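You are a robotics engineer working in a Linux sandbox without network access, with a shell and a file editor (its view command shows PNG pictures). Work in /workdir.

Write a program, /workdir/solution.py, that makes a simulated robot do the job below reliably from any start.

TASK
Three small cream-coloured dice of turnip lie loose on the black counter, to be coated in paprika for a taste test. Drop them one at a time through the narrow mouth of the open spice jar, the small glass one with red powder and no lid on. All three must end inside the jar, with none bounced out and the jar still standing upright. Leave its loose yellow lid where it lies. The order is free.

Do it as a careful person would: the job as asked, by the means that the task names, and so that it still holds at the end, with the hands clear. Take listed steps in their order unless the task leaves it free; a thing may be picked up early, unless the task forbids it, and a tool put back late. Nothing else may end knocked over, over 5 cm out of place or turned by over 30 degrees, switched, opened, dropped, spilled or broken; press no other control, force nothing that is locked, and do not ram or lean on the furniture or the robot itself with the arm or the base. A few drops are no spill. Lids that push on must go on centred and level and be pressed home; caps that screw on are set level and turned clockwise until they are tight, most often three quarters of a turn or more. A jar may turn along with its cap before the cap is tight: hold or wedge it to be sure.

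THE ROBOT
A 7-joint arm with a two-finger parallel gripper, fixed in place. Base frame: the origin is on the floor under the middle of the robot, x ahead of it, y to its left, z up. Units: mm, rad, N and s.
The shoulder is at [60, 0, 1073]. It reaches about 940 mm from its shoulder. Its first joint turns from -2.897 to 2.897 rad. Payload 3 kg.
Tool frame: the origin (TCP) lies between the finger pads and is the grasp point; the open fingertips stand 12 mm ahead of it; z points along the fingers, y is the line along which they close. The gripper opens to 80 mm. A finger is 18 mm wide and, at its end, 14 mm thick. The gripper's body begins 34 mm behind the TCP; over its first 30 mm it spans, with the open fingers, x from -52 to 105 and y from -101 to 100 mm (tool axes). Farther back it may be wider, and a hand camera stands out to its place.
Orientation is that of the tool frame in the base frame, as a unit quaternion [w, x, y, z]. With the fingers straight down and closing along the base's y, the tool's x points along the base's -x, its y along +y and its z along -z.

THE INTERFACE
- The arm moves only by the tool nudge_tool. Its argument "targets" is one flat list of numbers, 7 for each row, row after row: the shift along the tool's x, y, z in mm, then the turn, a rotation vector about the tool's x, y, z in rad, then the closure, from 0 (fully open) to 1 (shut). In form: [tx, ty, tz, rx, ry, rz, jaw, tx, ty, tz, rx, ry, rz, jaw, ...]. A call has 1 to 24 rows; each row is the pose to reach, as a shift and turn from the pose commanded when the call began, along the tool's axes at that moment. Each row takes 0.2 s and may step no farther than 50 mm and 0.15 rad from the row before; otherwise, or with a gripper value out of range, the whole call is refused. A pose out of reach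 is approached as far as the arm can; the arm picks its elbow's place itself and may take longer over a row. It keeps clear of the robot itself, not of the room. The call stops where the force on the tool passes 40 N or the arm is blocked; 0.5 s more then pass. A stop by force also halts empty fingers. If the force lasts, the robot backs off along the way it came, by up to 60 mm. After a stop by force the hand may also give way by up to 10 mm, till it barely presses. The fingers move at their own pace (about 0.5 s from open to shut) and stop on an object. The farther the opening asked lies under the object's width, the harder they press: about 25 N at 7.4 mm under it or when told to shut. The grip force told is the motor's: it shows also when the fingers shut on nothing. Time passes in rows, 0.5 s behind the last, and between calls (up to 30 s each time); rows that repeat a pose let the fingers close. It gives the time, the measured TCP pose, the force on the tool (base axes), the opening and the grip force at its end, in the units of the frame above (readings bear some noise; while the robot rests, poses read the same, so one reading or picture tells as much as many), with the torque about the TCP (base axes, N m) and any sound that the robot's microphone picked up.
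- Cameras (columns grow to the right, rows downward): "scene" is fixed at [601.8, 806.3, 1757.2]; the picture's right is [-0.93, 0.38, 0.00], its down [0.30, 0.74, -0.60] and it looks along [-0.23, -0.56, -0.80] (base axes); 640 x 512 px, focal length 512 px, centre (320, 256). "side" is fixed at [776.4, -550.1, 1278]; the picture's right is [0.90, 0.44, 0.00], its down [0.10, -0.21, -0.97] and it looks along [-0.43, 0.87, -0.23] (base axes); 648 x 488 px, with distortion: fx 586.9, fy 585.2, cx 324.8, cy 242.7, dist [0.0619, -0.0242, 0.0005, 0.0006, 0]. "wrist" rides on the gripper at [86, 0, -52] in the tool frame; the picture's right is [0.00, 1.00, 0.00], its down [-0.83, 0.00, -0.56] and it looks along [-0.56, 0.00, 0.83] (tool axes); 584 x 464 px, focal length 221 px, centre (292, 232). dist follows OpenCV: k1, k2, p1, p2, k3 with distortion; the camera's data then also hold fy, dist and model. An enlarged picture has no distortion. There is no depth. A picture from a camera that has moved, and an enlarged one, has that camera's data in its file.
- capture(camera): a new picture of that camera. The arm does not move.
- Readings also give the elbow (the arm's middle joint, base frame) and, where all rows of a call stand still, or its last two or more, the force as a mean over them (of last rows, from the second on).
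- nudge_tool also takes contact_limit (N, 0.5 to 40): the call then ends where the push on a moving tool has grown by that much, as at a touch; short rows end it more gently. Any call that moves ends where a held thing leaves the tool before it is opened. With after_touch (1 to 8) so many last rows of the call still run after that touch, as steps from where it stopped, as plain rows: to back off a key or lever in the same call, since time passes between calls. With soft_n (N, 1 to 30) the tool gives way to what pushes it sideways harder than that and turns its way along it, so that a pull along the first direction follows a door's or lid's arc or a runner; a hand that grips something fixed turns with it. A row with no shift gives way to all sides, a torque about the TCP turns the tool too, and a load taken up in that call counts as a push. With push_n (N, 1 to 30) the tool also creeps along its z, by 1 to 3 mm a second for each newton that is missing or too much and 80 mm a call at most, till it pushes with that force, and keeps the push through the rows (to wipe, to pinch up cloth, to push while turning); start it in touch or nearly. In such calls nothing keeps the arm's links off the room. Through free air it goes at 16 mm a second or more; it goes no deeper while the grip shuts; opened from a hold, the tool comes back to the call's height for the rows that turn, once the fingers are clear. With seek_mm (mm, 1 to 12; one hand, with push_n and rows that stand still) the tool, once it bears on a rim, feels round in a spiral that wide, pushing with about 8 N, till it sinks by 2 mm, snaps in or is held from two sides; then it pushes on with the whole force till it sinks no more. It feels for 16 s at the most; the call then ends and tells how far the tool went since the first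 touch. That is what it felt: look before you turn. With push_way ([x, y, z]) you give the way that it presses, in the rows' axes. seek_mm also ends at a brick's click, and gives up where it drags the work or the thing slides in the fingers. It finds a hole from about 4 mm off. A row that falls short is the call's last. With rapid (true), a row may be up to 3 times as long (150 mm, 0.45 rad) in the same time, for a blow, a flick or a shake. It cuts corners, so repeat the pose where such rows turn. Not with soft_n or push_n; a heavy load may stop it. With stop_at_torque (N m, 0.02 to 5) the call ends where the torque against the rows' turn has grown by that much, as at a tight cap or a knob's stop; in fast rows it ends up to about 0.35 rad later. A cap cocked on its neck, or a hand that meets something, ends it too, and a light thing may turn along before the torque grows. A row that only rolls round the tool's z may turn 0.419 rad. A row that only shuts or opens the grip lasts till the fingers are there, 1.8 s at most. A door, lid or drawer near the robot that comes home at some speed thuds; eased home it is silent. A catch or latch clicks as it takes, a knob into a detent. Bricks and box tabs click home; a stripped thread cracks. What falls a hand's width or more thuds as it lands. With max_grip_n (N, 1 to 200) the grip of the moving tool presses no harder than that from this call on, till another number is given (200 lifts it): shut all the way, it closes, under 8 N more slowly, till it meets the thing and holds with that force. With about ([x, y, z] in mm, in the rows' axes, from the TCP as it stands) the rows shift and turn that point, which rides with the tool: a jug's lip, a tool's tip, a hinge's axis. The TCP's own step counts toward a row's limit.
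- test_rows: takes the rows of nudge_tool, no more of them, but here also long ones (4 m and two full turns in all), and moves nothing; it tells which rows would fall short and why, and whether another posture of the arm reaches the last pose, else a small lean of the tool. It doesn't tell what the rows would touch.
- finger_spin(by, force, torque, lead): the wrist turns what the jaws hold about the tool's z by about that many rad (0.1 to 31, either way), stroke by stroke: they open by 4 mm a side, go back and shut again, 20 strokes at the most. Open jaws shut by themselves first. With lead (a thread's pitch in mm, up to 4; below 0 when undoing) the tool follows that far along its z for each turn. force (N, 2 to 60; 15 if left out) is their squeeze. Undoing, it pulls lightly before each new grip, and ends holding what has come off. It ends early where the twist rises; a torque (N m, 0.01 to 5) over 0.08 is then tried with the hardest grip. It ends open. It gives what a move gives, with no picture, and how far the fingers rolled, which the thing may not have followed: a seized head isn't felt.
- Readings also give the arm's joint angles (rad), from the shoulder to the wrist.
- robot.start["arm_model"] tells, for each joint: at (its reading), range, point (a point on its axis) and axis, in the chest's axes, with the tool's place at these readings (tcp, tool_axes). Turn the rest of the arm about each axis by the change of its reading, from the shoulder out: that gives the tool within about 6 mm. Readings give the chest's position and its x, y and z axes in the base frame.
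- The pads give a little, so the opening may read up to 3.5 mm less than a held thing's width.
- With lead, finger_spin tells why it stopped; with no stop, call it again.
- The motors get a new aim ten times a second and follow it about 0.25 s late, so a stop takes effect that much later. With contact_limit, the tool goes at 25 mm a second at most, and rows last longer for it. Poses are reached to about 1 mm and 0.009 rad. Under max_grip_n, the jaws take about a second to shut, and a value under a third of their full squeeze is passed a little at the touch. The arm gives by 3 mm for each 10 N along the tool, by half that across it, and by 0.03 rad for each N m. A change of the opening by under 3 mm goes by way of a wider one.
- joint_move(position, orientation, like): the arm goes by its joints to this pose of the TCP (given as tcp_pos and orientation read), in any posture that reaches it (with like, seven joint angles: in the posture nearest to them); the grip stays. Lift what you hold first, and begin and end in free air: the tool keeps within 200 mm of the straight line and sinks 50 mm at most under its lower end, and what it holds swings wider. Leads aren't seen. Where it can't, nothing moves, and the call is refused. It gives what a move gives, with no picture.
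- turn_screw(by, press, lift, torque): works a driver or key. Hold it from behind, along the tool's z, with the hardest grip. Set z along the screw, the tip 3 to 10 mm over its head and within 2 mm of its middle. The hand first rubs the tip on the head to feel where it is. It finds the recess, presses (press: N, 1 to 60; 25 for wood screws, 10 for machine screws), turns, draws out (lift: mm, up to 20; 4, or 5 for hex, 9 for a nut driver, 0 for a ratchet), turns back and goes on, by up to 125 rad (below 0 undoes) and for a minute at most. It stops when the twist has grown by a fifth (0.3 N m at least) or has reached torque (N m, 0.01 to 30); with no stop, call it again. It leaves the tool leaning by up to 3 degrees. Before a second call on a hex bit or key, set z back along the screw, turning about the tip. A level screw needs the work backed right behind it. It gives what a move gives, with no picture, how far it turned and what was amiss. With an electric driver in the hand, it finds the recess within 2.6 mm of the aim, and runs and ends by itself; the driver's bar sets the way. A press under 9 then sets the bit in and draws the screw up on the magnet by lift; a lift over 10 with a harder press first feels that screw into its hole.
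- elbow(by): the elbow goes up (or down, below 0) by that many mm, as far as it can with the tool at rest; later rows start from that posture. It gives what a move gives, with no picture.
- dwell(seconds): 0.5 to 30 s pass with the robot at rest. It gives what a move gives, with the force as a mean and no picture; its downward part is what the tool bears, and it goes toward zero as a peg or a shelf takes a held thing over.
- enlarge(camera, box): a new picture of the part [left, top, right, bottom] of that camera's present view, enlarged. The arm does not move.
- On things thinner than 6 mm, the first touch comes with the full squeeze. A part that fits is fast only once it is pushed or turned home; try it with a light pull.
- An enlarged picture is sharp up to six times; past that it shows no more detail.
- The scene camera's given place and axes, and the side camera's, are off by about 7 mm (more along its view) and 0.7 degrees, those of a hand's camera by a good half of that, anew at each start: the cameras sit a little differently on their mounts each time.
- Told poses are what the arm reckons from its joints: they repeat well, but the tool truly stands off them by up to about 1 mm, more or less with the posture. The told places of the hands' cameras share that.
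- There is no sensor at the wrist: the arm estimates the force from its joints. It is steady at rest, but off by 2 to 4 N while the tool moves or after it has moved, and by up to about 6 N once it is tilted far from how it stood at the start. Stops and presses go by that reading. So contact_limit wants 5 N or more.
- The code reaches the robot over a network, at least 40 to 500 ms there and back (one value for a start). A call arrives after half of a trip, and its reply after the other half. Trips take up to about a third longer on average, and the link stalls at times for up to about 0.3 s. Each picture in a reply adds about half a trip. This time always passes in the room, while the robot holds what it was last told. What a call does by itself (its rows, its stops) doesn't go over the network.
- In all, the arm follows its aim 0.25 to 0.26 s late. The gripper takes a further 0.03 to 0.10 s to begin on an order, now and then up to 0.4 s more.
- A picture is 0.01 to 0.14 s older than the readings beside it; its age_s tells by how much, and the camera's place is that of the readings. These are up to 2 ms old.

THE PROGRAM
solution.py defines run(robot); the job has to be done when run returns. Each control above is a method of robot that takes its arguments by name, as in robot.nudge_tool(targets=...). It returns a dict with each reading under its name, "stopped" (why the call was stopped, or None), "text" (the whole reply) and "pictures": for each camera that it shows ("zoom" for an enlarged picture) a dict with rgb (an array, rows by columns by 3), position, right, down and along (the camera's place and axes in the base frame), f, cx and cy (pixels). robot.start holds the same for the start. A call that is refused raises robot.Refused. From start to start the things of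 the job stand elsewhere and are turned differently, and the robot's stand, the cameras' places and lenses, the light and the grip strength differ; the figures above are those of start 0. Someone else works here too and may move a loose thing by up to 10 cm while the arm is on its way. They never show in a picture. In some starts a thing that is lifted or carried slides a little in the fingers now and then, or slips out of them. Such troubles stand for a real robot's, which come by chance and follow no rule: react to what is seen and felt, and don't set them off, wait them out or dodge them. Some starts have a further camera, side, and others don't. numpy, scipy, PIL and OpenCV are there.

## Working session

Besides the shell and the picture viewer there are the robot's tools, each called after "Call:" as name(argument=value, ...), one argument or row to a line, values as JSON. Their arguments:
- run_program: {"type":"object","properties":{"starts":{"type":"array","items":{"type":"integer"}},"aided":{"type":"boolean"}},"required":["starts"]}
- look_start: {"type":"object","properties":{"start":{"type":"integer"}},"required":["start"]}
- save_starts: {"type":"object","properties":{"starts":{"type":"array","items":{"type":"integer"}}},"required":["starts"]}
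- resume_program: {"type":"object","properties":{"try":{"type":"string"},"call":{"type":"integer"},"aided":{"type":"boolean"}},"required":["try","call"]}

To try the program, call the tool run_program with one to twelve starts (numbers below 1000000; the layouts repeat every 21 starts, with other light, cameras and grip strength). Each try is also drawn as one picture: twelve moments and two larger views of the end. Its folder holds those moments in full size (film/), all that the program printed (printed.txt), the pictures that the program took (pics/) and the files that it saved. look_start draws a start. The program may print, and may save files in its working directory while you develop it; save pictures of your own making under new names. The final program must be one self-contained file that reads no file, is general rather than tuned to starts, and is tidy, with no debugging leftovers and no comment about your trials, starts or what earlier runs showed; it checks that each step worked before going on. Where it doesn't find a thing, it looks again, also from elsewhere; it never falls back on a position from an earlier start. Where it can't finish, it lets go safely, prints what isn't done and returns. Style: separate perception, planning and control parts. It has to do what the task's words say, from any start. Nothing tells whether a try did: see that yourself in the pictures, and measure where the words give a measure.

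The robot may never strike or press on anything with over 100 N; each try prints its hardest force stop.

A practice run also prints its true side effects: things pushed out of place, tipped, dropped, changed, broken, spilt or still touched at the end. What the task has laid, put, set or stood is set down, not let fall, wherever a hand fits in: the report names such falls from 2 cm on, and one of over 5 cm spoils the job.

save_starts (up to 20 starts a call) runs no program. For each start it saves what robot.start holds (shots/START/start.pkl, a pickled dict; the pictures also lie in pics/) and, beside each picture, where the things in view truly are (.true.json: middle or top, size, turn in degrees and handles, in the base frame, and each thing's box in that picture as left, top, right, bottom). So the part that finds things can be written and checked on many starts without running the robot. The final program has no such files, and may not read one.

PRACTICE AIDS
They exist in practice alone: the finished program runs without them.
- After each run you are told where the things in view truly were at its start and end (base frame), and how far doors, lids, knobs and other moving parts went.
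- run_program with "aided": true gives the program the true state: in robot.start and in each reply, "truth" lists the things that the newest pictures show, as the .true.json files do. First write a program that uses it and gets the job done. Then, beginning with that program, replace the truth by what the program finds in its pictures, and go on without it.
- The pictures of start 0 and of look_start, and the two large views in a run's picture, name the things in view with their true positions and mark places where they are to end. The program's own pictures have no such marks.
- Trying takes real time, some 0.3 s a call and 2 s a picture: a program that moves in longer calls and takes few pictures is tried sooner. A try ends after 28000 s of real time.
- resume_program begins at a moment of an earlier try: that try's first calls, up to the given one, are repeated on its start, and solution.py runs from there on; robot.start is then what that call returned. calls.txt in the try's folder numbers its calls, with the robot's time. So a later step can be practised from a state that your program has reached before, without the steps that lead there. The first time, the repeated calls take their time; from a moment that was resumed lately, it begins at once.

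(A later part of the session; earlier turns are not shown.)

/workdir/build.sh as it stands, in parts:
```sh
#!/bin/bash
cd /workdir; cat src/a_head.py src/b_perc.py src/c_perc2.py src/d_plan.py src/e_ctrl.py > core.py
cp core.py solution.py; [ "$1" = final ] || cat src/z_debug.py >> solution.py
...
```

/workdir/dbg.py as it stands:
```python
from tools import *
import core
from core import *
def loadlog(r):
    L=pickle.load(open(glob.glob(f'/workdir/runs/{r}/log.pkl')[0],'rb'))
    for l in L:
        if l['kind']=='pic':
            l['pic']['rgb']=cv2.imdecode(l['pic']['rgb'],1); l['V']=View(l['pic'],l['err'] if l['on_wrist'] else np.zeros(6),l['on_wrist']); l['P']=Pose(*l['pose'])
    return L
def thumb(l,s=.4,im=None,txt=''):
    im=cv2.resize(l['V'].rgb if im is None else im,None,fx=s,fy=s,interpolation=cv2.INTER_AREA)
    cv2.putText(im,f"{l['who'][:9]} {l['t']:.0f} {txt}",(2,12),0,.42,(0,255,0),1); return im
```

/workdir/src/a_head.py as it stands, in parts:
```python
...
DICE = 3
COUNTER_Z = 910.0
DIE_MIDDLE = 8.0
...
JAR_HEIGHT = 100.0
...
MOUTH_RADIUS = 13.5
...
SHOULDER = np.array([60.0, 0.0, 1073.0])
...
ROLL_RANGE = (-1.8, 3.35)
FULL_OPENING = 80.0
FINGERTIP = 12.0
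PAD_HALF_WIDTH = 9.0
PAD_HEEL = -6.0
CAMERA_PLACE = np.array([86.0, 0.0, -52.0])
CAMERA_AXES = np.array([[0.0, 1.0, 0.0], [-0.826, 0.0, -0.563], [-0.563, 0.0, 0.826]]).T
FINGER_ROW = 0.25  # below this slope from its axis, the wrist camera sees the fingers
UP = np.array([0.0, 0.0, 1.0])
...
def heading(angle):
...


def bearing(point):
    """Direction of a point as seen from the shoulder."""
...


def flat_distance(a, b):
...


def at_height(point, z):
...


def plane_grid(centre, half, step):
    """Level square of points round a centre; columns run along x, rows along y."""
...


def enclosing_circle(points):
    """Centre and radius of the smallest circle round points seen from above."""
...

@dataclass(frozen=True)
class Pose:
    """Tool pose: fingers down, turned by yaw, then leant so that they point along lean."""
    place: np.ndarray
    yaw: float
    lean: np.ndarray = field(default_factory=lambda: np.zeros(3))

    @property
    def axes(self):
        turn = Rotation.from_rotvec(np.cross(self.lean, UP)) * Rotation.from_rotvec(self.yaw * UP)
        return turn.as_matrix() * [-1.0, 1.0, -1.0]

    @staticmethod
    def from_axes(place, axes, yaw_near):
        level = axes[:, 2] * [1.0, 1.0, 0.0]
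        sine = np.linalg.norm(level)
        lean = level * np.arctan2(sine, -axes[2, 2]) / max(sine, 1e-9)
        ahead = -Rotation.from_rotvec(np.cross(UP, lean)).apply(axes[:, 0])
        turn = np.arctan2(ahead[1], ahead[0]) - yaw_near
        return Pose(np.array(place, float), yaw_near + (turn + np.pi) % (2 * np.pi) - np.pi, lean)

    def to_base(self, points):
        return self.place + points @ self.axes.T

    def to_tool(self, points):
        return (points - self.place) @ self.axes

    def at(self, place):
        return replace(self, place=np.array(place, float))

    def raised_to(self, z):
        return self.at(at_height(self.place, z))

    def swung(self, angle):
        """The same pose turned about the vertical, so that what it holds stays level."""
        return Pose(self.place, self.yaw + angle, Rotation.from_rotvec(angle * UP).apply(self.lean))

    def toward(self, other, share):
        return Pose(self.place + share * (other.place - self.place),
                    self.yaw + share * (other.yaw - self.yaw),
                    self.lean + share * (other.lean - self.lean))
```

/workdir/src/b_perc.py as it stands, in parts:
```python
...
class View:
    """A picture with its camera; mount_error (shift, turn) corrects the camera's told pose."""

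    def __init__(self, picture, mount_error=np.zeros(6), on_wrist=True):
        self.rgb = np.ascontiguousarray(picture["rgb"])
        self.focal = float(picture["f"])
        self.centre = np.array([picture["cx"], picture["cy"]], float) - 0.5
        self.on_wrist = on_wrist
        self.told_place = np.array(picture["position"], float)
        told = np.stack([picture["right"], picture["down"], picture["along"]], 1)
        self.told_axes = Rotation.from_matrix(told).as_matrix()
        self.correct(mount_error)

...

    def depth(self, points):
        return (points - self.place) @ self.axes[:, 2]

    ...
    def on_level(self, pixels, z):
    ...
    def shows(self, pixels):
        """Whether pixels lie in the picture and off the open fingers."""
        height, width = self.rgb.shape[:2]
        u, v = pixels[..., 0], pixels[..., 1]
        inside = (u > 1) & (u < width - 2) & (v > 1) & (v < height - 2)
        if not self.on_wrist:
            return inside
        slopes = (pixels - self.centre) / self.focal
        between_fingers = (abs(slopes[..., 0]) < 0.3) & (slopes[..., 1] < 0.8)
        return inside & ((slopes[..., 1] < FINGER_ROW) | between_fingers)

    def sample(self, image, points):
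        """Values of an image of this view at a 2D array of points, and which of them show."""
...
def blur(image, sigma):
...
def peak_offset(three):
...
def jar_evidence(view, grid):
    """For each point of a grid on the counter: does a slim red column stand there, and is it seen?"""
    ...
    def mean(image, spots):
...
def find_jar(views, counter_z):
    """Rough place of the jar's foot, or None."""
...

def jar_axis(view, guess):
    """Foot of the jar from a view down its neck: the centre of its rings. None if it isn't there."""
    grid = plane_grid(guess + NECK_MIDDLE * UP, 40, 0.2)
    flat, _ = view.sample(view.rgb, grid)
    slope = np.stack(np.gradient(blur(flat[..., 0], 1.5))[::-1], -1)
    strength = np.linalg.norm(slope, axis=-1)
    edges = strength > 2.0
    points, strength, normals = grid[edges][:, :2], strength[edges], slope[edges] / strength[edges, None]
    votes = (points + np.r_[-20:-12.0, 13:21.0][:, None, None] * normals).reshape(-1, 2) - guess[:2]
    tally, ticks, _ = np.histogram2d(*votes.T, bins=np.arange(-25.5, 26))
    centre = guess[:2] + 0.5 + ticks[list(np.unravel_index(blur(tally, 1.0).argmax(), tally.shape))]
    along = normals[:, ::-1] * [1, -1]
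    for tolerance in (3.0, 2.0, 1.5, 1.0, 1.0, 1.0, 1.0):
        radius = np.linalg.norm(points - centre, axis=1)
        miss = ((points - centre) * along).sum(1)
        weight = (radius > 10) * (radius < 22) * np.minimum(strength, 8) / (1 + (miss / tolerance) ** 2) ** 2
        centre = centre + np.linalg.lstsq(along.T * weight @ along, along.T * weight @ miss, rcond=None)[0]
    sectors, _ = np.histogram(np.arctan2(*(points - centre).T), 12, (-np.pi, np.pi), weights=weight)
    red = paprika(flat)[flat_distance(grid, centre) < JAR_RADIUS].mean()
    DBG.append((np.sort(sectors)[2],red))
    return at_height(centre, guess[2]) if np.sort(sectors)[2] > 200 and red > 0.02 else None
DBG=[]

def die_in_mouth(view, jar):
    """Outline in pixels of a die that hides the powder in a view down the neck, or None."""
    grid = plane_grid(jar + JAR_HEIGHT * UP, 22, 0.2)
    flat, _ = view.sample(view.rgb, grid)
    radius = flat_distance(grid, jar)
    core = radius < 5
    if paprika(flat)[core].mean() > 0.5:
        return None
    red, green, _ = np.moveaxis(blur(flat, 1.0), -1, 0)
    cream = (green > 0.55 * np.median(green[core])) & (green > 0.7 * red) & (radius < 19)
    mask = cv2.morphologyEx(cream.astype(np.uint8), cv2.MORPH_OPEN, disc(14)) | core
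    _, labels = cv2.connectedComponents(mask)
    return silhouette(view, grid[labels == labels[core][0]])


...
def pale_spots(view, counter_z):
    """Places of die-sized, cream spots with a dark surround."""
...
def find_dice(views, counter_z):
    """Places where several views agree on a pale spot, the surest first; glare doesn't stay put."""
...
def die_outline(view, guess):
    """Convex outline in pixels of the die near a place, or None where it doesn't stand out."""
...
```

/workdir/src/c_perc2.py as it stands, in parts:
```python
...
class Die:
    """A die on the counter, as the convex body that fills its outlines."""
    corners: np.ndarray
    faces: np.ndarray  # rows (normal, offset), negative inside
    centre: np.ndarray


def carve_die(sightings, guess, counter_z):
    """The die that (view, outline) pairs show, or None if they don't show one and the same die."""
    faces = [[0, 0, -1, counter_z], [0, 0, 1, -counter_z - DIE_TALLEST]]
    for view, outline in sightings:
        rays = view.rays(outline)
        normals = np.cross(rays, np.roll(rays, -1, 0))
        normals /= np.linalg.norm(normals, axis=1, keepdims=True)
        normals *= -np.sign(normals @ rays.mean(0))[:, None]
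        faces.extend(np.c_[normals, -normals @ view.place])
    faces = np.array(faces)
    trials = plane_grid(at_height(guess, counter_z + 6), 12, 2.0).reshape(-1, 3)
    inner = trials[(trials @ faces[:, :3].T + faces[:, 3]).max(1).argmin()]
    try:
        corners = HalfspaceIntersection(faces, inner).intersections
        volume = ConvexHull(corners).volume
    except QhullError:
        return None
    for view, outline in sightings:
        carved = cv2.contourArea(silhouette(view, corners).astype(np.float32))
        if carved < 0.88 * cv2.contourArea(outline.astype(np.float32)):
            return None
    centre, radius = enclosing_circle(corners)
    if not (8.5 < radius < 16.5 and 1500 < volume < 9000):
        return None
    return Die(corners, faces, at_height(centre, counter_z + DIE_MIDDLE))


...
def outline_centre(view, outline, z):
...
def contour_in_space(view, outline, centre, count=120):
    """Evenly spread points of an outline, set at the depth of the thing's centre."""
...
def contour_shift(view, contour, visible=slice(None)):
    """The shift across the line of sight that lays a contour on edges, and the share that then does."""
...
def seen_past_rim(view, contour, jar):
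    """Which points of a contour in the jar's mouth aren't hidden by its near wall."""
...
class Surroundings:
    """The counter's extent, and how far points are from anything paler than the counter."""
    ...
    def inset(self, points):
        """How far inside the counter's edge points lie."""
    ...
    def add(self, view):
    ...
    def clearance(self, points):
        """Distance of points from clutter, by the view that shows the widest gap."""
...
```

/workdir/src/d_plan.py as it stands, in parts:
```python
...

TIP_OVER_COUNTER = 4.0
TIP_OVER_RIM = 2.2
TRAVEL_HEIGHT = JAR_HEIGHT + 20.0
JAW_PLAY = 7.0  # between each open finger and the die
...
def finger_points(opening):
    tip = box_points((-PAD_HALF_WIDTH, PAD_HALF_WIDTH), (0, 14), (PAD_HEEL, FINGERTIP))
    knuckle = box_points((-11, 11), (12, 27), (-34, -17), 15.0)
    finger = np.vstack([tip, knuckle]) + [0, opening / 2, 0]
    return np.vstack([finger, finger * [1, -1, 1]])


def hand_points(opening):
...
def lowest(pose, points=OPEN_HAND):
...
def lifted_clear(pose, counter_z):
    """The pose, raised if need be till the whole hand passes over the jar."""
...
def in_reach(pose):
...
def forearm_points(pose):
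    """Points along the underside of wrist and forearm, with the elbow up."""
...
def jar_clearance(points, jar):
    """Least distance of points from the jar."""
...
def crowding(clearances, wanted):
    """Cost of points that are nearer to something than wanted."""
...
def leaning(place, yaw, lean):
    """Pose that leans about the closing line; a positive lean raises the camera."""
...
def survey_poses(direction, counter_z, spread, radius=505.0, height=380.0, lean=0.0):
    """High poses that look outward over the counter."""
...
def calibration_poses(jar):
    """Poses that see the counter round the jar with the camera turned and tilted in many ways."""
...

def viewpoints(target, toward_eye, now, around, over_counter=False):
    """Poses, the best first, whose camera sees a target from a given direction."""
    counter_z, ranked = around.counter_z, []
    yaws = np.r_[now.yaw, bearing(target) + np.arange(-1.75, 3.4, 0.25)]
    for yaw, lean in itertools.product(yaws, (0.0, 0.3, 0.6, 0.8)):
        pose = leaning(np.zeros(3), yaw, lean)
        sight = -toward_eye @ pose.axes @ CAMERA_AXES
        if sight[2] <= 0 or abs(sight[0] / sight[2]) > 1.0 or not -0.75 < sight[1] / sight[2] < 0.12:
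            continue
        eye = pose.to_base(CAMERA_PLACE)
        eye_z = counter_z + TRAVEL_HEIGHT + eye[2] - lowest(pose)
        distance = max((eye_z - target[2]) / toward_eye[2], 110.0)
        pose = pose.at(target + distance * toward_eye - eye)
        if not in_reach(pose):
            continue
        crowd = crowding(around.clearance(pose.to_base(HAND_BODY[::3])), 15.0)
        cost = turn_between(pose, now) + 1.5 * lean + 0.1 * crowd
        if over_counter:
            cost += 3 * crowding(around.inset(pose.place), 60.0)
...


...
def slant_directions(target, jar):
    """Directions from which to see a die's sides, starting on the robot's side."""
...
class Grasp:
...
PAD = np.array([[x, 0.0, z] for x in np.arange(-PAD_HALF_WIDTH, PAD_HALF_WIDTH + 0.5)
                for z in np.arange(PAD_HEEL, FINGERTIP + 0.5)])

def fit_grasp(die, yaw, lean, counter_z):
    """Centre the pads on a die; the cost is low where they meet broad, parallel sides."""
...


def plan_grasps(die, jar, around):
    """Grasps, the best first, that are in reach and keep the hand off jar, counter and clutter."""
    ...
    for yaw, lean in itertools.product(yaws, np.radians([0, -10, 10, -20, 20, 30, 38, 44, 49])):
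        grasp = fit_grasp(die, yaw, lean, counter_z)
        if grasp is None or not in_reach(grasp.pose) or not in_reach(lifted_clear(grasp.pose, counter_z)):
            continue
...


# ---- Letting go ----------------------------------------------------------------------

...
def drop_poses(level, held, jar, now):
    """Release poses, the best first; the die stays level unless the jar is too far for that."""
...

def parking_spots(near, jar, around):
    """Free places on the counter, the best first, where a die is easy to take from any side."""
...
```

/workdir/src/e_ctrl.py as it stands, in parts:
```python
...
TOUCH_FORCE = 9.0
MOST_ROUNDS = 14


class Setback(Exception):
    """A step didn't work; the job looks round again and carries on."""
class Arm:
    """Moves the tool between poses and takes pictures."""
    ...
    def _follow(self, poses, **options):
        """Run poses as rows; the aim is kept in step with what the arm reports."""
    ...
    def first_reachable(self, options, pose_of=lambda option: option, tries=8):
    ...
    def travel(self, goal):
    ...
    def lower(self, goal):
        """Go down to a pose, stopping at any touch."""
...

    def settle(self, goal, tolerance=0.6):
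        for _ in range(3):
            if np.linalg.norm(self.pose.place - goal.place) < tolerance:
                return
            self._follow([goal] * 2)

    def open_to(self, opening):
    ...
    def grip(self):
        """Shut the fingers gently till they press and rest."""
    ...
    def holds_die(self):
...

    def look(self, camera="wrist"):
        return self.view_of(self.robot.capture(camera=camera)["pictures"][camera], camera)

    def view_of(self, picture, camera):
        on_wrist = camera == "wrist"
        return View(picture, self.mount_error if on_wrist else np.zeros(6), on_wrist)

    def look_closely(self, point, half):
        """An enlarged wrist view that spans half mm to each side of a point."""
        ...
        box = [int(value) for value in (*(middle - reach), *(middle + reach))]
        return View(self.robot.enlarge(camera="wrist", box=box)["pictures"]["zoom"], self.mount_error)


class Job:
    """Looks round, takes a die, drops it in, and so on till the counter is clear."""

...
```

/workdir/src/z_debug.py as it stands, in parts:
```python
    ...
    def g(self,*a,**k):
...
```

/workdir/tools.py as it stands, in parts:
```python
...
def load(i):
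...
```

```bash
cd /workdir; cat > t_cam.py <<'E'
from dbg import *
np.set_printoptions(precision=3,suppress=True,linewidth=200)
A=[]
for i in range(40):
    s=load(i); w,x,y,z=s['orientation']; R=Rotation.from_quat([x,y,z,w]).as_matrix(); V=View(s['pictures']['wrist'])
    A.append([*((V.place-s['tcp_pos'])@R),*(1000*Rotation.from_matrix(CAMERA_AXES.T@R.T@V.axes).as_rotvec()),V.focal])
A=np.array(A); print(A.mean(0),A.std(0),A.min(0),A.max(0))
for r in ('008_start11','008_start17'):
    L=loadlog(r); A=[]
    for l in L:
        if l['kind']=='pic' and l['on_wrist']:
            V=l['V'];P=l['P']; A.append([*P.to_tool(V.told_place),*(1000*Rotation.from_matrix(CAMERA_AXES.T@P.axes.T@V.told_axes).as_rotvec())])
    print(np.mean(A,0),np.std(A,0))
    C=None
    for l in L:
        if l['kind']=='die': die=l; C=None; continue
        if l['t']>600 or not l['zoom'] or l['who'] not in('pick','drop'): continue
        V=View({**l['pic'],'position':CAMERA_PLACE,'right':CAMERA_AXES[:,0],'down':CAMERA_AXES[:,1],'along':CAMERA_AXES[:,2]},l['err']); P=l['P']
        if C is None:
            c=P.to_tool(die['centre']); C=contour_in_space(V,die_outline(V,c),c); print()
        s,q=contour_shift(V,C); print(r[-2:],round(l['t']),l['who'][0],s.round(2),round(q,2),end=' | ')
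E
python3 t_cam.py
```

```text
[ 86.37    0.021 -52.356   1.344   0.044  -0.078 221.3  ] [0.385 0.276 0.388 0.941 1.04  0.982 0.   ] [ 85.402  -0.522 -52.872  -0.635  -2.391  -2.329 221.3  ] [ 87.      0.605 -50.6     3.47    2.364   1.997 221.3  ]
[ 86.509   0.192 -52.408   1.758   1.046   1.671] [0.259 0.376 0.247 1.757 1.691 1.384]

11 64 p [ 0. -0.  0.] 1.0 | 11 68 p [-0.35  0.4  -0.48] 0.9 | 11 86 d [-0.35  0.4  -0.48] 0.96 | 11 88 d [-0.35  0.4  -0.48] 0.98 | 
11 135 p [ 0. -0.  0.] 1.0 | 11 140 p [0.05 0.9  0.09] 0.89 | 
11 242 p [ 0. -0.  0.] 1.0 | 11 247 p [0.23 0.8  0.33] 0.95 | 
11 321 p [ 0. -0.  0.] 1.0 | 11 325 p [0.34 1.   0.49] 0.95 | 11 341 d [0.4  1.   0.58] 0.94 | 11 343 d [0.4  1.   0.58] 0.95 | 
11 392 p [ 0. -0.  0.] 1.0 | 11 397 p [0.11 0.7  0.17] 0.93 | 11 402 d [0.05 0.6  0.09] 0.85 | 11 404 d [0.6  0.7  0.92] 0.71 | [ 86.232   0.05  -52.383   1.164   0.973  -1.563] [0.266 0.283 0.25  1.089 1.149 0.965]

17 56 p [ 0. -0.  0.] 1.0 | 17 61 p [-0.12 -0.5  -0.16] 0.96 | 17 70 d [-0.12 -0.6  -0.17] 0.93 | 17 72 d [-0.12 -0.6  -0.17] 0.92 | 
17 120 p [ 0. -0.  0.] 1.0 | 17 124 p [-0.12  0.6  -0.15] 1.0 | 17 132 d [-0.12  0.5  -0.15] 0.92 | 17 133 d [-0.12  0.4  -0.16] 0.96 | 
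17 190 p [ 0. -0.  0.] 1.0 | 17 194 p [-0.06 -0.3  -0.08] 0.88 | 17 203 d [-0.06 -0.6  -0.09] 0.98 | 17 205 d [-0.06 -0.6  -0.09] 0.98 | 
```

```bash
cd /workdir; cat > t_enc2.py <<'E'
from dbg import *
np.set_printoptions(precision=2,suppress=True,linewidth=200)
o=pickle.load(open('runs/011_start11/out.pkl','rb')); P=Pose(np.array([200,600,1060.]),1.2)
V0=View(o[0]['pic']); c=V0.on_level(np.array([292.,232]),910); G=plane_grid(c,28,.2)
def flat(V): f,_=V.sample(V.rgb[...,1].astype(np.float32),G); return blur(f,3)-blur(f,15)
ref=flat(V0)
def sh(f):
    m=cv2.matchTemplate(f,ref[25:-25,25:-25],cv2.TM_CCOEFF_NORMED); _,b,_,(u,v)=cv2.minMaxLoc(m)
    return np.array([(u+peak_offset(m[v,u-1:u+2])-25)*.2,(v+peak_offset(m[v-1:v+2,u])-25)*.2,0])@P.axes
CP=np.array([86.4,0,-52.4]); E=[]
for e in o:
    V=View(e['pic']); a=sh(flat(V)); R=V.axes@CAMERA_AXES.T; tcp=V.place-R@CP
    w,x,y,z=e['q']; Rq=Rotation.from_quat([x,y,z,w]).as_matrix()
    V2=View(e['pic']); V2.axes=Rq@CAMERA_AXES; V2.place=e['pos']+Rq@CP; b=sh(flat(V2))
    V3=View(e['pic']); V3.place=e['pos']+R@CP; d=sh(flat(V3))
    V4=View(e['pic']); V4.place=(V3.place+V.place)/2; g=sh(flat(V4))
    E.append([*a[:2],*b[:2],*d[:2],*g[:2],*((tcp-e['pos'])@R),*(1000*Rotation.from_matrix(R.T@Rq).as_rotvec())])
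E=np.array(E); print(E[[0,2,3,6,15,17]]); print(E[20:]); print('std',E[[0,2,3,6,15,17]+list(range(20,len(E)))].std(0))
E
python3 t_enc2.py
```

```text
[[-0.    0.   -1.07 -0.53 -0.54 -0.1  -0.25 -0.06  0.52  0.11  0.06  1.57 -3.71 -1.55]
 [-0.1   0.01 -0.74 -0.53 -0.16 -0.05 -0.14 -0.01  0.09  0.11  0.58  2.08 -4.01 -1.34]
 [-0.01  0.07 -0.65 -0.71 -0.09 -0.23 -0.06 -0.07  0.06  0.33  0.27  2.07 -3.86 -1.37]
 [ 0.17  0.07 -0.89 -0.66 -0.4  -0.23 -0.1  -0.08  0.58  0.31  0.34  1.71 -3.47 -1.46]
 [ 0.06  0.31 -0.97 -0.53 -0.44 -0.07 -0.17  0.11  0.5   0.38  0.15  2.05 -3.68 -1.27]
 [ 0.16  0.23 -0.88 -0.54 -0.33 -0.09 -0.08  0.07  0.47  0.31 -0.03  2.08 -3.82 -1.04]]
[[ 0.05  0.22 -0.71 -0.37 -0.42 -0.03 -0.19  0.1   0.47  0.27  0.26  1.13 -2.14 -1.57]
 [ 0.05  0.25 -0.75 -0.95 -0.34 -0.48 -0.15 -0.12  0.38  0.7  -0.31  1.88 -2.94 -1.53]
 [ 0.11  0.22 -0.86 -0.51 -0.34  0.05 -0.1   0.13  0.43  0.2   0.16  2.4  -3.71 -1.46]
 [ 0.32 -0.04 -0.4  -1.28 -0.14 -0.42  0.09 -0.23  0.44  0.38 -0.1   4.64 -2.01 -1.25]
 [ 0.3   0.24 -0.85 -0.36 -0.22  0.13  0.04  0.18  0.55  0.15  0.5   2.08 -4.25 -1.4 ]
 [ 0.22  0.37 -0.85 -0.4  -0.46 -0.05 -0.14  0.17  0.67  0.42  0.01  1.14 -2.72 -1.59]
 [ 0.14  0.14 -0.85 -0.57 -0.32 -0.09 -0.09  0.02  0.46  0.25  0.36  1.95 -3.71 -1.68]
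 [ 0.15  0.16 -0.92 -0.63 -0.35 -0.19 -0.11 -0.    0.52  0.36  0.19  1.78 -4.04 -1.39]
 [-0.03 -0.09 -0.79 -0.45 -0.26  0.   -0.14 -0.04  0.24 -0.07  0.38  1.87 -4.03 -1.38]
 [ 0.04  0.07 -0.9  -0.58 -0.33 -0.1  -0.16 -0.    0.35  0.21  0.39  2.07 -4.06 -1.48]
 [ 0.04  0.16 -1.15 -0.51 -0.55 -0.06 -0.26  0.05  0.59  0.23  0.11  1.9  -4.27 -1.4 ]
 [-0.08  0.09 -1.03 -0.59 -0.53 -0.15 -0.3  -0.03  0.46  0.26  0.36  1.87 -3.7  -1.55]
 [-0.21  0.21 -1.16 -0.56 -0.68 -0.04 -0.44  0.08  0.47  0.28  0.26  2.26 -3.79 -1.54]]
std [0.13 0.12 0.17 0.21 0.15 0.14 0.11 0.1  0.15 0.15 0.21 0.69 0.64 0.14]
```

```bash
cd /workdir; df -h . | tail -1; nproc; python3 - <<'E'
def sub(s,a,b):
    assert s.count(a)==1,(a,s.count(a)); return s.replace(a,b)
s=open('src/a_head.py').read()
s=sub(s,"[86.0, 0.0, -52.0]","[86.4, 0.0, -52.4]")
s=sub(s,"[-0.826, 0.0, -0.563], [-0.563, 0.0, 0.826]","[-0.8262, 0.0, -0.5634], [-0.5634, 0.0, 0.8262]")
s=sub(s,"PAD_HEEL = -6.0\n","PAD_HEEL = -6.0\nFINGER_THICKNESS = 14.0\n")
open('src/a_head.py','w').write(s)

s=open('src/b_perc.py').read()
s=sub(s,'''    """A picture with its camera; mount_error (shift, turn) corrects the camera's told pose."""

    def __init__(self, picture, mount_error=np.zeros(6), on_wrist=True):''','''    """A picture with its camera.

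    For the wrist camera, mount_error (shift, turn) corrects its told pose and opening is the fingers'.
    """

    def __init__(self, picture, mount_error=np.zeros(6), opening=None):''')
s=sub(s,"        self.on_wrist = on_wrist\n","        self.opening = opening\n")
s=sub(s,'''    def depth(self, points):''','''    @property
    def tool(self):
        """The tool's pose by the wrist camera's told pose; it agrees best with what the camera measures."""
        axes = self.told_axes @ CAMERA_AXES.T
        return Pose.from_axes(self.told_place - axes @ CAMERA_PLACE, axes, 0.0)

    def depth(self, points):''')
s=sub(s,"off the open fingers","off the fingers")
s=sub(s,"        if not self.on_wrist:\n","        if self.opening is None:\n")
s=sub(s,"(abs(slopes[..., 0]) < 0.3) & (slopes[..., 1] < 0.8)","(abs(slopes[..., 0]) < 0.3) & (slopes[..., 1] < 0.8) & (self.opening > 70)")
s=sub(s,"    DBG.append((np.sort(sectors)[2],red))\n","")
s=sub(s,"DBG=[]\n","\n")
s=sub(s,'''def jar_axis(view, guess):''','''def jar_seems_moved(view, jar):
    """Whether a view shows the jar elsewhere, or shows its place empty."""
    grid = plane_grid(jar, 120, 4.0)
    evidence, shown = jar_evidence(view, grid)
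    distance = flat_distance(grid, jar)
    elsewhere = np.where(shown & (distance > 20), evidence, 0).max()
    if not shown[distance < 20].all():
        return elsewhere > 0.3 and not shown[distance < 20].any()
    return evidence[distance < 12].max() < max(0.1, elsewhere - 0.1)


def jar_axis(view, guess):''')
s=sub(s,'''def die_in_mouth(view, jar):
    """Outline in pixels of a die that hides the powder in a view down the neck, or None."""''','''def outline_in_mouth(view, jar):
    """Outline in pixels of a die that hides the powder in a view down the neck, or None."""''')
open('src/b_perc.py','w').write(s)

s=open('src/c_perc2.py').read()
s=sub(s,'"""A die on the counter, as the convex body that fills its outlines."""','"""A die, as the convex body that fills its outlines."""')
s=sub(s,'''    centre: np.ndarray


def carve''','''    centre: np.ndarray
    diameter: float  # of the narrowest upright tube that it passes


def carve''')
s=sub(s,'''    return Die(corners, faces, at_height(centre, counter_z + DIE_MIDDLE))
''','''    return Die(corners, faces, at_height(centre, counter_z + DIE_MIDDLE), 2 * radius)


def die_in_mouth(view, jar):
    """The die that has lodged in the jar's mouth, taken as an upright prism, or None."""
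    outline = outline_in_mouth(view, jar)
    if outline is None:
        return None
    middle_z = jar[2] + JAR_HEIGHT + 4
    waist = view.on_level(outline, middle_z)
    corners = np.vstack([waist - DIE_MIDDLE * UP, waist + DIE_MIDDLE * UP])
    centre, radius = enclosing_circle(corners)
    return Die(corners, ConvexHull(corners).equations, at_height(centre, middle_z), 2 * radius)
''')
open('src/c_perc2.py','w').write(s)

s=open('src/d_plan.py').read()
s=sub(s,"TIP_OVER_COUNTER = 4.0\n","TIP_HEIGHTS = (4.0, 6.0, 8.0)  # over the counter; the higher the grip, the deeper the die enters\n")
s=sub(s,"(0, 14), (PAD_HEEL","(0, FINGER_THICKNESS), (PAD_HEEL")
s=sub(s,'''def viewpoints(target, toward_eye, now, around, over_counter=False):
    """Poses, the best first, whose camera sees a target from a given direction."""''','''def lookout_poses(jar, yaw):
    """Poses high over the jar's last place that show where it may have been put."""
    radius = min(flat_distance(jar, SHOULDER), 640.0)
    middle = at_height(SHOULDER + radius * heading(bearing(jar)), jar[2] + 240)
    return [Pose(middle + out * heading(bearing(jar)), yaw + turn) for out, turn in ((0, 0.0), (60, 0.5))]


def viewpoints(target, toward_eye, now, around, lens_place, over_counter):
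    """Pairs (crowding, pose), the best first, whose camera sees a target from a given direction."""''')
s=sub(s,"eye = pose.to_base(CAMERA_PLACE)","eye = pose.to_base(lens_place)")
a=s.index('def fit_grasp'); b=s.index('def plan_grasps')
s=s[:a]+'''def place_pads(die, yaw, lean, tip_z):
    """Centre the pads on a die: the pose, the width between them and the area that they bear on."""
    pose = leaning(np.zeros(3), yaw, lean)
    pad = pose.to_base(PAD)
    heights = pad[:, 2] - pad[:, 2].min()
    pose = pose.at(at_height(die.centre - pad[heights < 7].mean(0), tip_z - pad[:, 2].min()))
    closing = pose.axes[:, 1]
    slope = die.faces[:, :3] @ closing
    slope[abs(slope) < 1e-6] = 1e-6
    crossing = -(pose.to_base(PAD) @ die.faces[:, :3].T + die.faces[:, 3]) / slope
    left, right = crossing[:, slope < 0].max(1), crossing[:, slope > 0].min(1)
    meets = right > left
    if not meets.any():
        return pose, die.diameter, 0.0
    width = right[meets].max() - left[meets].min()
    middle = (right[meets].max() + left[meets].min()) / 2
    area = np.exp(-(width - (right - left)[meets & (heights < 9)]) / 1.2).sum()
    return pose.at(pose.place + middle * closing), width, area


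def fit_grasp(die, yaw, lean, counter_z):
    """The grasp at the best height; its cost is low where the pads meet broad, parallel sides."""
    options = [(tip, *place_pads(die, yaw, lean, counter_z + tip)) for tip in TIP_HEIGHTS]
    widest = max(width for _, _, width, _ in options)
    tightness = np.clip(1 - (2 * MOUTH_RADIUS - 1 - die.diameter) / 3, 0.3, 1.0)
    return min((Grasp(pose, width, 0.35 * widest - np.log(0.5 + area) - 0.3 * tightness * tip)
                for tip, pose, width, area in options), key=lambda grasp: grasp.cost)


'''+s[b:]
s=sub(s,'''        grasp = fit_grasp(die, yaw, lean, counter_z)
        if grasp is None or not in_reach(grasp.pose) or''','''        if not in_reach(leaning(die.centre - 10 * heading(bearing(die.centre)), yaw, lean)):
            continue
        grasp = fit_grasp(die, yaw, lean, counter_z)
        if not in_reach(grasp.pose) or''')
s=sub(s,'''# ---- Letting go''','''def mouth_grasps(die, jar):
    """Grasps, the best first, of a die that has lodged in the mouth."""
    grasps = []
    yaws = bearing(jar) + np.arange(*ROLL_RANGE, np.radians(4))
    for yaw, lean in itertools.product(yaws, (0.0, 0.3, 0.6)):
        pose, width, area = place_pads(die, yaw, lean, jar[2] + JAR_HEIGHT + TIP_OVER_RIM)
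        if in_reach(pose) and in_reach(lifted_clear(pose, jar[2])):
            cost = 0.35 * width - np.log(0.5 + area) + 4 * lean + 0.1 * abs(yaw - bearing(jar) - 0.4)
            grasps.append(Grasp(pose, width, cost))
    return sorted(grasps, key=lambda grasp: grasp.cost)


def poking_poses(jar):
    """Poses with one finger of the open hand down the jar's neck."""
    fingertip = np.array([0.0, (FULL_OPENING + FINGER_THICKNESS) / 2, FINGERTIP])
    poses = [Pose(np.zeros(3), bearing(jar) + roll) for roll in (0.0, 1.5, -1.5)]
    return [pose.at(jar + (JAR_HEIGHT - 12) * UP - pose.to_base(fingertip * [1, side, 1]))
            for pose in poses for side in (1, -1)]


# ---- Letting go''')
a=s.index('def parking_spots')
s=s[:a]+'''def parking_poses(level, near, jar, around):
    """Poses, the best first, that set the held die down where it is easy to take from any side."""
    spots = plane_grid(at_height(near, around.counter_z + DIE_MIDDLE), 300, 15.0).reshape(-1, 3)
    spots = spots[(around.inset(spots) > 45) & (flat_distance(spots, jar) > 90)]
    cost = (flat_distance(spots, near) + 4 * np.maximum(0, flat_distance(spots, SHOULDER) - 700)
            + 3 * np.maximum(0, 150 - flat_distance(spots, jar))
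            + 3 * np.maximum(0, 80 - around.inset(spots))
            + 8 * np.maximum(0, 60 - around.clearance(spots)))
    ranked, hand = [], hand_points(45.0)
    for k, turn in itertools.product(np.argsort(cost)[:40], (0.0, 0.8, -0.8, 1.6, -1.6)):
        pose = level.swung(bearing(spots[k]) - bearing(level.place) + turn)
        pose = pose.at(at_height(spots[k], level.place[2]))
        points = pose.to_base(hand)
        if in_reach(pose) and jar_clearance(np.vstack([points, forearm_points(pose)]), jar) > 15:
            points = points[flat_distance(points, jar) > 45]
            ranked.append((cost[k] + 30 * abs(turn) + 5 * crowding(around.clearance(points), 18.0), pose))
    return [pose for _, pose in sorted(ranked, key=lambda entry: entry[0])]


'''
open('src/d_plan.py','w').write(s)

s=open('src/e_ctrl.py').read()
s=sub(s,"MOST_ROUNDS = 14\n","MOST_SLIDE = 0.8\nMOST_ROUNDS = 16\n")
s=sub(s,'''    def settle(self, goal, tolerance=0.6):
        for _ in range(3):
            if np.linalg.norm(self.pose.place - goal.place) < tolerance:
                return
            self._follow([goal] * 2)
''','''    def settle(self, goal, tolerance):
        """Correct the tool's place till it is within a tolerance of the goal, seen from above."""
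        for _ in range(6):
            if flat_distance(self.pose.place, goal.place) < tolerance:
                return
            self._follow([goal])
''')
s=sub(s,'''    def look(self, camera="wrist"):
        return self.view_of(self.robot.capture(camera=camera)["pictures"][camera], camera)

    def view_of(self, picture, camera):
        on_wrist = camera == "wrist"
        return View(picture, self.mount_error if on_wrist else np.zeros(6), on_wrist)
''','''    def heard_thud(self):
        return "thud" in self.reading["text"]

    @property
    def lens_place(self):
        return CAMERA_PLACE + CAMERA_AXES @ self.mount_error[:3]

    def look(self):
        return View(self.robot.capture(camera="wrist")["pictures"]["wrist"], self.mount_error, self.opening)
''')
s=sub(s,'''        return View(self.robot.enlarge(camera="wrist", box=box)["pictures"]["zoom"], self.mount_error)''','''        picture = self.robot.enlarge(camera="wrist", box=box)["pictures"]["zoom"]
        return View(picture, self.mount_error, self.opening)''')
a=s.index('class Job:')
s=s[:a]+'''@dataclass
class Load:
    """The die in the fingers; its corners and the contour that the camera sees are in the tool frame."""
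    level: Pose  # a pose in which it lies flat on the counter
    corners: np.ndarray = None
    contour: np.ndarray = None


class Job:
    """Looks round, takes a die, drops it in, and so on till the counter is clear."""

    def __init__(self, robot):
        self.arm = Arm(robot)
        self.direction = self.first_direction(robot.start["pictures"])
        self.calibrated = False
        self.jar = None
        self.mouth_clear = False
        self.around = None
        self.load = None
        self.inside = 0
        self.tries = []  # places of the dice tried so far
        self.not_dice = []

    def first_direction(self, pictures):
        """Where the start pictures suggest that the things are."""
        views = [View(pictures["scene"]), View(pictures["wrist"], opening=self.arm.opening)]
        jar = find_jar(views[:1], COUNTER_Z)
        if jar is not None:
            return bearing(jar)
        spots = [spot for view in views for spot in pale_spots(view, COUNTER_Z)]
        return bearing(np.median(spots, 0) if spots else self.arm.pose.place)

    # ---- Looking round ----

    def views_from(self, poses):
        views = []
        for pose in poses:
            reachable = self.arm.first_reachable([pose, pose.swung(0.6), pose.swung(-0.6)])
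            if reachable is not None:
                self.arm.travel(reachable)
                views.append(self.arm.look())
        return views

    def locate_jar(self, views):
        jar = find_jar(views, self.arm.counter_z) if views else None
        if jar is None:
            raise Setback("the jar is not in sight")
        if self.jar is None or flat_distance(jar, self.jar) > 15:
            self.jar, self.mouth_clear = jar, False
        self.direction = bearing(self.jar)

    def survey(self, thorough):
        """Find the jar and the dice afresh; returns the dice's places."""
        arm = self.arm
        arm.open_to(FULL_OPENING)
        spread = [-0.4, 0.0, 0.4] if bearing(arm.pose.place) < self.direction else [0.4, 0.0, -0.4]
        poses = survey_poses(self.direction, arm.counter_z, spread)
        if thorough:
            wider = np.linspace(-0.7, 0.7, 5) * np.sign(spread[0])
            poses += survey_poses(self.direction, arm.counter_z, wider, 560.0, 300.0, 0.25)
        views = self.views_from(poses)
        self.locate_jar(views)
        if not self.calibrated:
            views += self.views_from(calibration_poses(self.jar))
            self.calibrate(views)
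        self.around = Surroundings(views, self.jar)
        return [place for place in find_dice(views, arm.counter_z) if self.around.inset(place) > -5
                and sum(flat_distance(place, other) < 12 for other in self.not_dice) < 2]

    def calibrate(self, views):
        found = calibrate(views, SHOULDER + 570 * heading(self.direction))
        if found is None:
            raise Setback("the wrist camera could not be calibrated")
        self.arm.mount_error, self.arm.counter_z = found
        self.calibrated = True
        self.jar = at_height(self.jar, self.arm.counter_z)

    def go_to_see(self, target, toward_eye, most_crowding=np.inf):
        arm = self.arm
        options = viewpoints(target, toward_eye, arm.aim, self.around, arm.lens_place, arm.holds_die())
        pose = arm.first_reachable([pose for crowd, pose in options if crowd <= most_crowding], tries=4)
        if pose is not None:
            arm.travel(pose)
        return pose is not None

    def measure_jar(self):
        """Look down the jar's neck till the camera is over its axis; returns a die lodged there, if any."""
        self.mouth_clear = False
        for _ in range(4):
            rim = self.jar + JAR_HEIGHT * UP
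            if not self.go_to_see(rim, UP):
                raise Setback("the jar is out of reach")
            view = self.arm.look_closely(rim, 28)
            axis = jar_axis(view, self.jar)
            if axis is None:
                self.locate_jar(self.views_from(lookout_poses(self.jar, self.arm.aim.yaw)))
                continue
            self.jar = axis
            if flat_distance(axis, view.place) < 4:
                lodged = die_in_mouth(view, axis)
                self.mouth_clear = lodged is None
                return lodged
        raise Setback("the jar's mouth could not be measured")

    def hover(self, pose):
        """Go over a pose; returns whether the jar still stands where it was measured."""
        over = lifted_clear(pose, self.arm.counter_z)
        self.arm.travel(over)
        if jar_seems_moved(self.arm.look(), self.jar):
            before = self.jar
            self.measure_jar()
            if flat_distance(before, self.jar) > 1.5:
                return False
            self.arm.travel(over)
        return True

    def study_die(self, place):
        """Outline a die from above and from three sides; returns the sightings and the die."""
        arm, sightings, done = self.arm, [], []
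        waiting = [UP] + slant_directions(place, self.jar)
        misses = 0
        while waiting and len(sightings) < 4 and misses < 4:
            gaps = [min([np.linalg.norm(way - other) for other in done], default=0) for way in waiting]
            toward_eye = waiting.pop(int(np.argmax(np.round(gaps, 2))))
            if not self.go_to_see(place, toward_eye, 4.0 if done else np.inf):
                continue
            view = arm.look_closely(place, 26)
            outline = die_outline(view, place)
            if outline is None:
                misses += 1
                continue
            if not sightings:
                place = outline_centre(view, outline, place[2])
                self.around.add(arm.look())
            sightings.append((view, outline))
            done.append(toward_eye)
        die = carve_die(sightings, place, arm.counter_z) if len(sightings) > 1 else None
        if die is None:
            self.not_dice.append(place)
            raise Setback("a close look shows no die there")
        return sightings, die

    # ---- Taking a die ----

    def reach_for(self, grasps):
        """Lower the open fingers round a die, by the best grasp that is in reach."""
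        arm = self.arm
        grasp = arm.first_reachable(grasps, lambda grasp: grasp.pose, tries=20)
        if grasp is None:
            raise Setback("no grasp is in reach and clear")
        if not self.hover(grasp.pose):
            raise Setback("the jar has been moved")
        arm.open_to(grasp.opening)
        arm.lower(grasp.pose)
        return grasp

    def pick(self, place):
        arm = self.arm
        sightings, die = self.study_die(place)
        self.inside = min(self.inside, DICE - 1)
        pose = self.reach_for(plan_grasps(die, self.jar, self.around)).pose
        view = arm.look_closely(die.centre, 20)
        outline = die_outline(view, die.centre)
        die = None if outline is None else carve_die(sightings + [(view, outline)], die.centre, arm.counter_z)
        if die is None:
            raise Setback("the die is not between the fingers")
        contour = contour_in_space(view, outline, die.centre)
        arm.lower(fit_grasp(die, pose.yaw, -pose.lean @ heading(pose.yaw), arm.counter_z).pose)
        arm.grip()
        view = arm.look_closely(die.centre, 20)
        shift, match = contour_shift(view, contour)
        if not arm.holds_die() or match < 0.7 or np.linalg.norm(shift) > 2.0:
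            arm.open_to(die.diameter + 2 * JAW_PLAY)
            raise Setback("the die does not sit squarely in the fingers")
        self.load = Load(arm.pose, view.tool.to_tool(die.corners + shift * [1, 1, 0]),
                         view.tool.to_tool(contour + shift))

    # ---- Dropping it in ----

    def check_load(self):
        """Make sure that the die sits in the fingers as it was taken; returns the view that shows it."""
        arm = self.arm
        if not arm.holds_die():
            raise Setback("the die has left the fingers")
        view = arm.look_closely(arm.pose.to_base(self.load.corners).mean(0), 20)
        contour = view.tool.to_base(self.load.contour)
        shift, match = contour_shift(view, contour, seen_past_rim(view, contour, self.jar))
        if np.linalg.norm(shift) > MOST_SLIDE or match < 0.55:
            raise Setback("the die has shifted in the fingers")
        return view

    def carry_to_mouth(self):
        """Bring the die over the jar; returns the pose in which to let go."""
        arm = self.arm
        for _ in range(3):
            if self.measure_jar() is not None:
                raise Setback("the jar's mouth is blocked")
            release = arm.first_reachable(drop_poses(self.load.level, self.load.corners, self.jar, arm.aim))
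            if release is None:
                raise Setback("the jar's mouth is out of reach")
            if self.hover(release):
                view = self.check_load()
                return release.at(release.place + (arm.pose.place - view.tool.place) * [1, 1, 0])
        raise Setback("the jar does not stay put")

    def drop(self):
        """Lead the die into the mouth as far as the fingers allow, and let it go."""
        arm = self.arm
        release = self.carry_to_mouth()
        depth = self.jar[2] + JAR_HEIGHT - lowest(release, self.load.corners)
        poised = release.at(release.place + (depth + 1.5) * UP)
        arm.lower(poised)
        arm.settle(poised, 0.3)
        arm.lower(release)
        arm.settle(release, 0.5)
        self.check_load()
        self.mouth_clear = False
        arm.open_to(arm.opening + 12)
        if arm.heard_thud():
            raise Setback("the die fell beside the jar")
        self.inside += 1
        self.clear_mouth()
        print(f"{self.inside} of {DICE} dice are in the jar")

    def clear_mouth(self):
        """Look into the mouth; a lodged die is taken out for another try, or eased on if it sits deep."""
        arm = self.arm
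        lodged = self.measure_jar()
        if lodged is None:
            return
        self.reach_for(mouth_grasps(lodged, self.jar))
        arm.grip()
        if arm.holds_die():
            self.inside = max(self.inside - 1, 0)
            self.load = Load(arm.pose.at(arm.pose.place - (JAR_HEIGHT - 7) * UP))
            raise Setback("a die had lodged in the mouth")
        poke = arm.first_reachable(poking_poses(self.jar))
        if poke is not None:
            arm.travel(lifted_clear(poke, arm.counter_z))
            arm.open_to(FULL_OPENING)
            arm.settle(lifted_clear(poke, arm.counter_z), 0.5)
            arm.lower(poke)
        if self.measure_jar() is not None:
            raise Setback("a die is stuck in the neck")

    # ---- Setbacks ----

    def put_down(self):
        """Set the held die on a free place of the counter."""
        arm, level = self.arm, self.load.level
        pose = arm.first_reachable(parking_poses(level, arm.pose.place, self.jar, self.around))
        if pose is None:
            raise Setback("there is no free place for the die")
        arm.travel(lifted_clear(pose, arm.counter_z))
        try:
            arm.lower(pose.at(pose.place + 0.5 * UP))
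        except Setback:
            if arm.pose.place[2] > pose.place[2] + 12:
                raise
        arm.open_to(arm.opening + 2 * JAW_PLAY)

    def clear_hand(self):
        """Empty the hand and raise it over the things."""
        arm = self.arm
        if arm.holds_die() and self.load is not None:
            self.put_down()
        self.load = None
        arm.shift(lifted_clear(arm.aim, arm.counter_z))

    # ---- The whole job ----

    def next_die(self, thorough):
        """Drop one die in; returns False if none is in sight."""
        places = self.survey(thorough)
        if not self.mouth_clear:
            self.clear_mouth()
        if not places:
            return False
        place = min(places, key=lambda place: sum(flat_distance(place, tried) < 30 for tried in self.tries))
        self.tries.append(place)
        self.pick(place)
        self.drop()
        return True

    def run(self):
        thorough = False
        for _ in range(MOST_ROUNDS):
            try:
                self.clear_hand()
                found = self.next_die(thorough)
                if not found and (thorough or self.inside >= DICE):
                    return
                thorough = not found
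            except Setback as why:
                print(f"setback: {why}")
                thorough = self.around is None

    def leave(self):
        for _ in range(3):
            try:
                return self.clear_hand()
            except Setback as why:
                print(f"setback: {why}")


def run(robot):
    job = Job(robot)
    try:
        job.run()
    except robot.Refused as why:
        print(f"the robot refused a call: {why}")
    job.leave()
    if job.inside >= DICE and job.mouth_clear:
        print("done: all three dice are in the jar")
    else:
        print(f"not done: {job.inside} of {DICE} dice were dropped in"
              + ("" if job.mouth_clear else ", and the jar's mouth was not seen clear"))
'''
open('src/e_ctrl.py','w').write(s)
E
cat > src/z_debug.py <<'E'


# ---- debugging
import pickle as _pk, sys as _sys
_LOG=[]
def _wrap(cls,name,note):
    f=getattr(cls,name)
    def g(self,*a,**k):
        r=f(self,*a,**k); note(self,r,*a,**k); return r
    setattr(cls,name,g)
def _wf(name,note):
    f=globals()[name]
    def g(*a,**k):
        r=f(*a,**k); note(r,*a,**k); return r
    globals()[name]=g
def _pic(self,r,*a,**k):
    _LOG.append(dict(kind='pic',who=_sys._getframe(2).f_code.co_name,zoom=r.focal>300,t=self.reading['t'],
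        pic=dict(rgb=cv2.imencode('.png',r.rgb)[1],f=r.focal,cx=r.centre[0]+.5,cy=r.centre[1]+.5,position=r.told_place,right=r.told_axes[:,0],down=r.told_axes[:,1],along=r.told_axes[:,2]),
        err=self.mount_error,z=self.counter_z,pose=(self.pose.place,self.pose.yaw,self.pose.lean),w=self.opening,closure=self.closure,args=a))
_wrap(Arm,'look',_pic); _wrap(Arm,'look_closely',_pic)
_wrap(Job,'calibrate',lambda s,r,*a: print('  cal',s.arm.mount_error[:3].round(1),np.degrees(s.arm.mount_error[3:]).round(2),round(s.arm.counter_z,2)))
_wrap(Job,'survey',lambda s,r,*a: print('  survey t',s.arm.reading['t'],'jar',s.jar[:2].round(),[p[:2].round().tolist() for p in r]))
def _cv(r,si,*a):
    if r is not None: _LOG.append(dict(kind='die',corners=r.corners,faces=r.faces,centre=r.centre,n=len(si)))
    print('  carve',len(si),None if r is None else (r.centre[:2].round(1).tolist(),round(r.diameter,1)))
_wf('carve_die',_cv)
def _cs(r,v,c,*a): print('  shift',(r[0]@v.tool.axes).round(2),'match',round(r[1],2),'w',v.opening); _LOG.append(dict(kind='shift',contour=c,r=r))
_wf('contour_shift',_cs)
def _jm(r,v,j):
    _LOG.append(dict(kind='moved',jar=j,r=r))
    if r: print('  jar seems moved')
_wf('jar_seems_moved',_jm)
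def _gr(s,r):
    p=s.pose; print('  grip w',s.opening,'F',s.reading['finger_force'],'roll',round(np.degrees(p.yaw-bearing(p.place))),'lean',round(np.degrees(-p.lean@heading(p.yaw))),'tip',round(lowest(p,PAD)-s.counter_z,1),'t',s.reading['t'])
_wrap(Arm,'grip',_gr)
_wrap(Arm,'settle',lambda s,r,g,tol: print('  settle',g.to_tool(s.pose.place).round(2),'t',s.reading['t']))
_wrap(Arm,'can_reach',lambda s,r,g: r or print('  unreachable',g.place.round(),round(np.degrees(g.yaw-bearing(g.place))),np.degrees(g.lean).round()))
_run=run
def run(robot):
    try: _run(robot)
    finally: _pk.dump(_LOG,open('log.pkl','wb'))
E
sed -i "s/View(l\['pic'\],l\['err'\] if l\['on_wrist'\] else np.zeros(6),l\['on_wrist'\])/View(l['pic'],l['err'],l['w'])/" dbg.py
./build.sh; cat > t_mv.py <<'E'
from dbg import *
rng=np.random.default_rng(0)
for r,J in (('008_start11',(130.8,510)),('008_start17',(256.3,538.8)),('008_start10',(228.4,588.3))):
    for l in loadlog(r):
        if l['kind']=='pic' and not l['zoom'] and l['who'] in('pick','drop') and l['t']<560:
            j=np.array([*J,l['z']]); V=l['V']; g=plane_grid(j,120,4.); e,sh=jar_evidence(V,g); d=flat_distance(g,j)
            hit=[jar_seems_moved(V,j+m*heading(a)) for m in(30,60,90) for a in np.arange(0,6.2,.8)]
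            print(r[-2:],l['who'],round(l['t']),'dist',round(flat_distance(j,l['P'].place)),'shown',round(sh[d<20].mean(),1),'there',round(e[d<12].max(),2),'else',round(np.where(sh&(d>20),e,0).max(),2),jar_seems_moved(V,j),np.reshape(hit,(3,-1)).sum(1))
E
python3 t_mv.py
```

```text
/dev/vda        252G  2.2G   79G   3% /
2
11 pick 55 dist 159 shown 0.2 there 0.64 else 0.13 False [4 6 6]
11 drop 86 dist 2 shown 1.0 there 0.65 else 0.23 False [7 5 7]
11 pick 128 dist 201 shown 0.0 there 0.0 else 0.0 False [0 0 0]
11 pick 236 dist 152 shown 0.0 there 0.0 else 0.0 False [0 1 2]
11 pick 312 dist 165 shown 0.0 there 0.0 else 0.0 False [0 0 1]
11 drop 341 dist 0 shown 1.0 there 0.5 else 0.21 False [7 6 7]
11 pick 386 dist 62 shown 1.0 there 0.74 else 0.43 False [7 6 8]
11 drop 402 dist 4 shown 0.1 there 0.39 else 0.04 False [1 3 3]
17 pick 51 dist 111 shown 0.0 there 0.97 else 0.17 False [0 0 1]
17 drop 70 dist 1 shown 1.0 there 0.8 else 0.52 False [8 6 6]
17 pick 114 dist 105 shown 0.0 there 0.18 else 0.27 False [1 0 2]
17 drop 132 dist 2 shown 1.0 there 0.86 else 0.53 False [7 5 7]
17 pick 184 dist 134 shown 0.0 there 0.16 else 0.23 False [4 6 8]
17 drop 203 dist 2 shown 1.0 there 0.83 else 0.48 False [8 6 6]
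10 pick 58 dist 184 shown 0.0 there 0.0 else 0.0 False [0 0 0]
10 drop 77 dist 3 shown 1.0 there 0.88 else 0.36 False [8 7 5]
10 pick 181 dist 272 shown 0.0 there 0.0 else 0.0 False [0 0 0]
10 pick 307 dist 165 shown 0.0 there 0.17 else 0.13 False [0 2 2]
10 pick 427 dist 146 shown 0.5 there 0.78 else 0.33 False [4 7 8]
10 pick 541 dist 351 shown 0.0 there 0.0 else 0.0 False [0 0 0]
```

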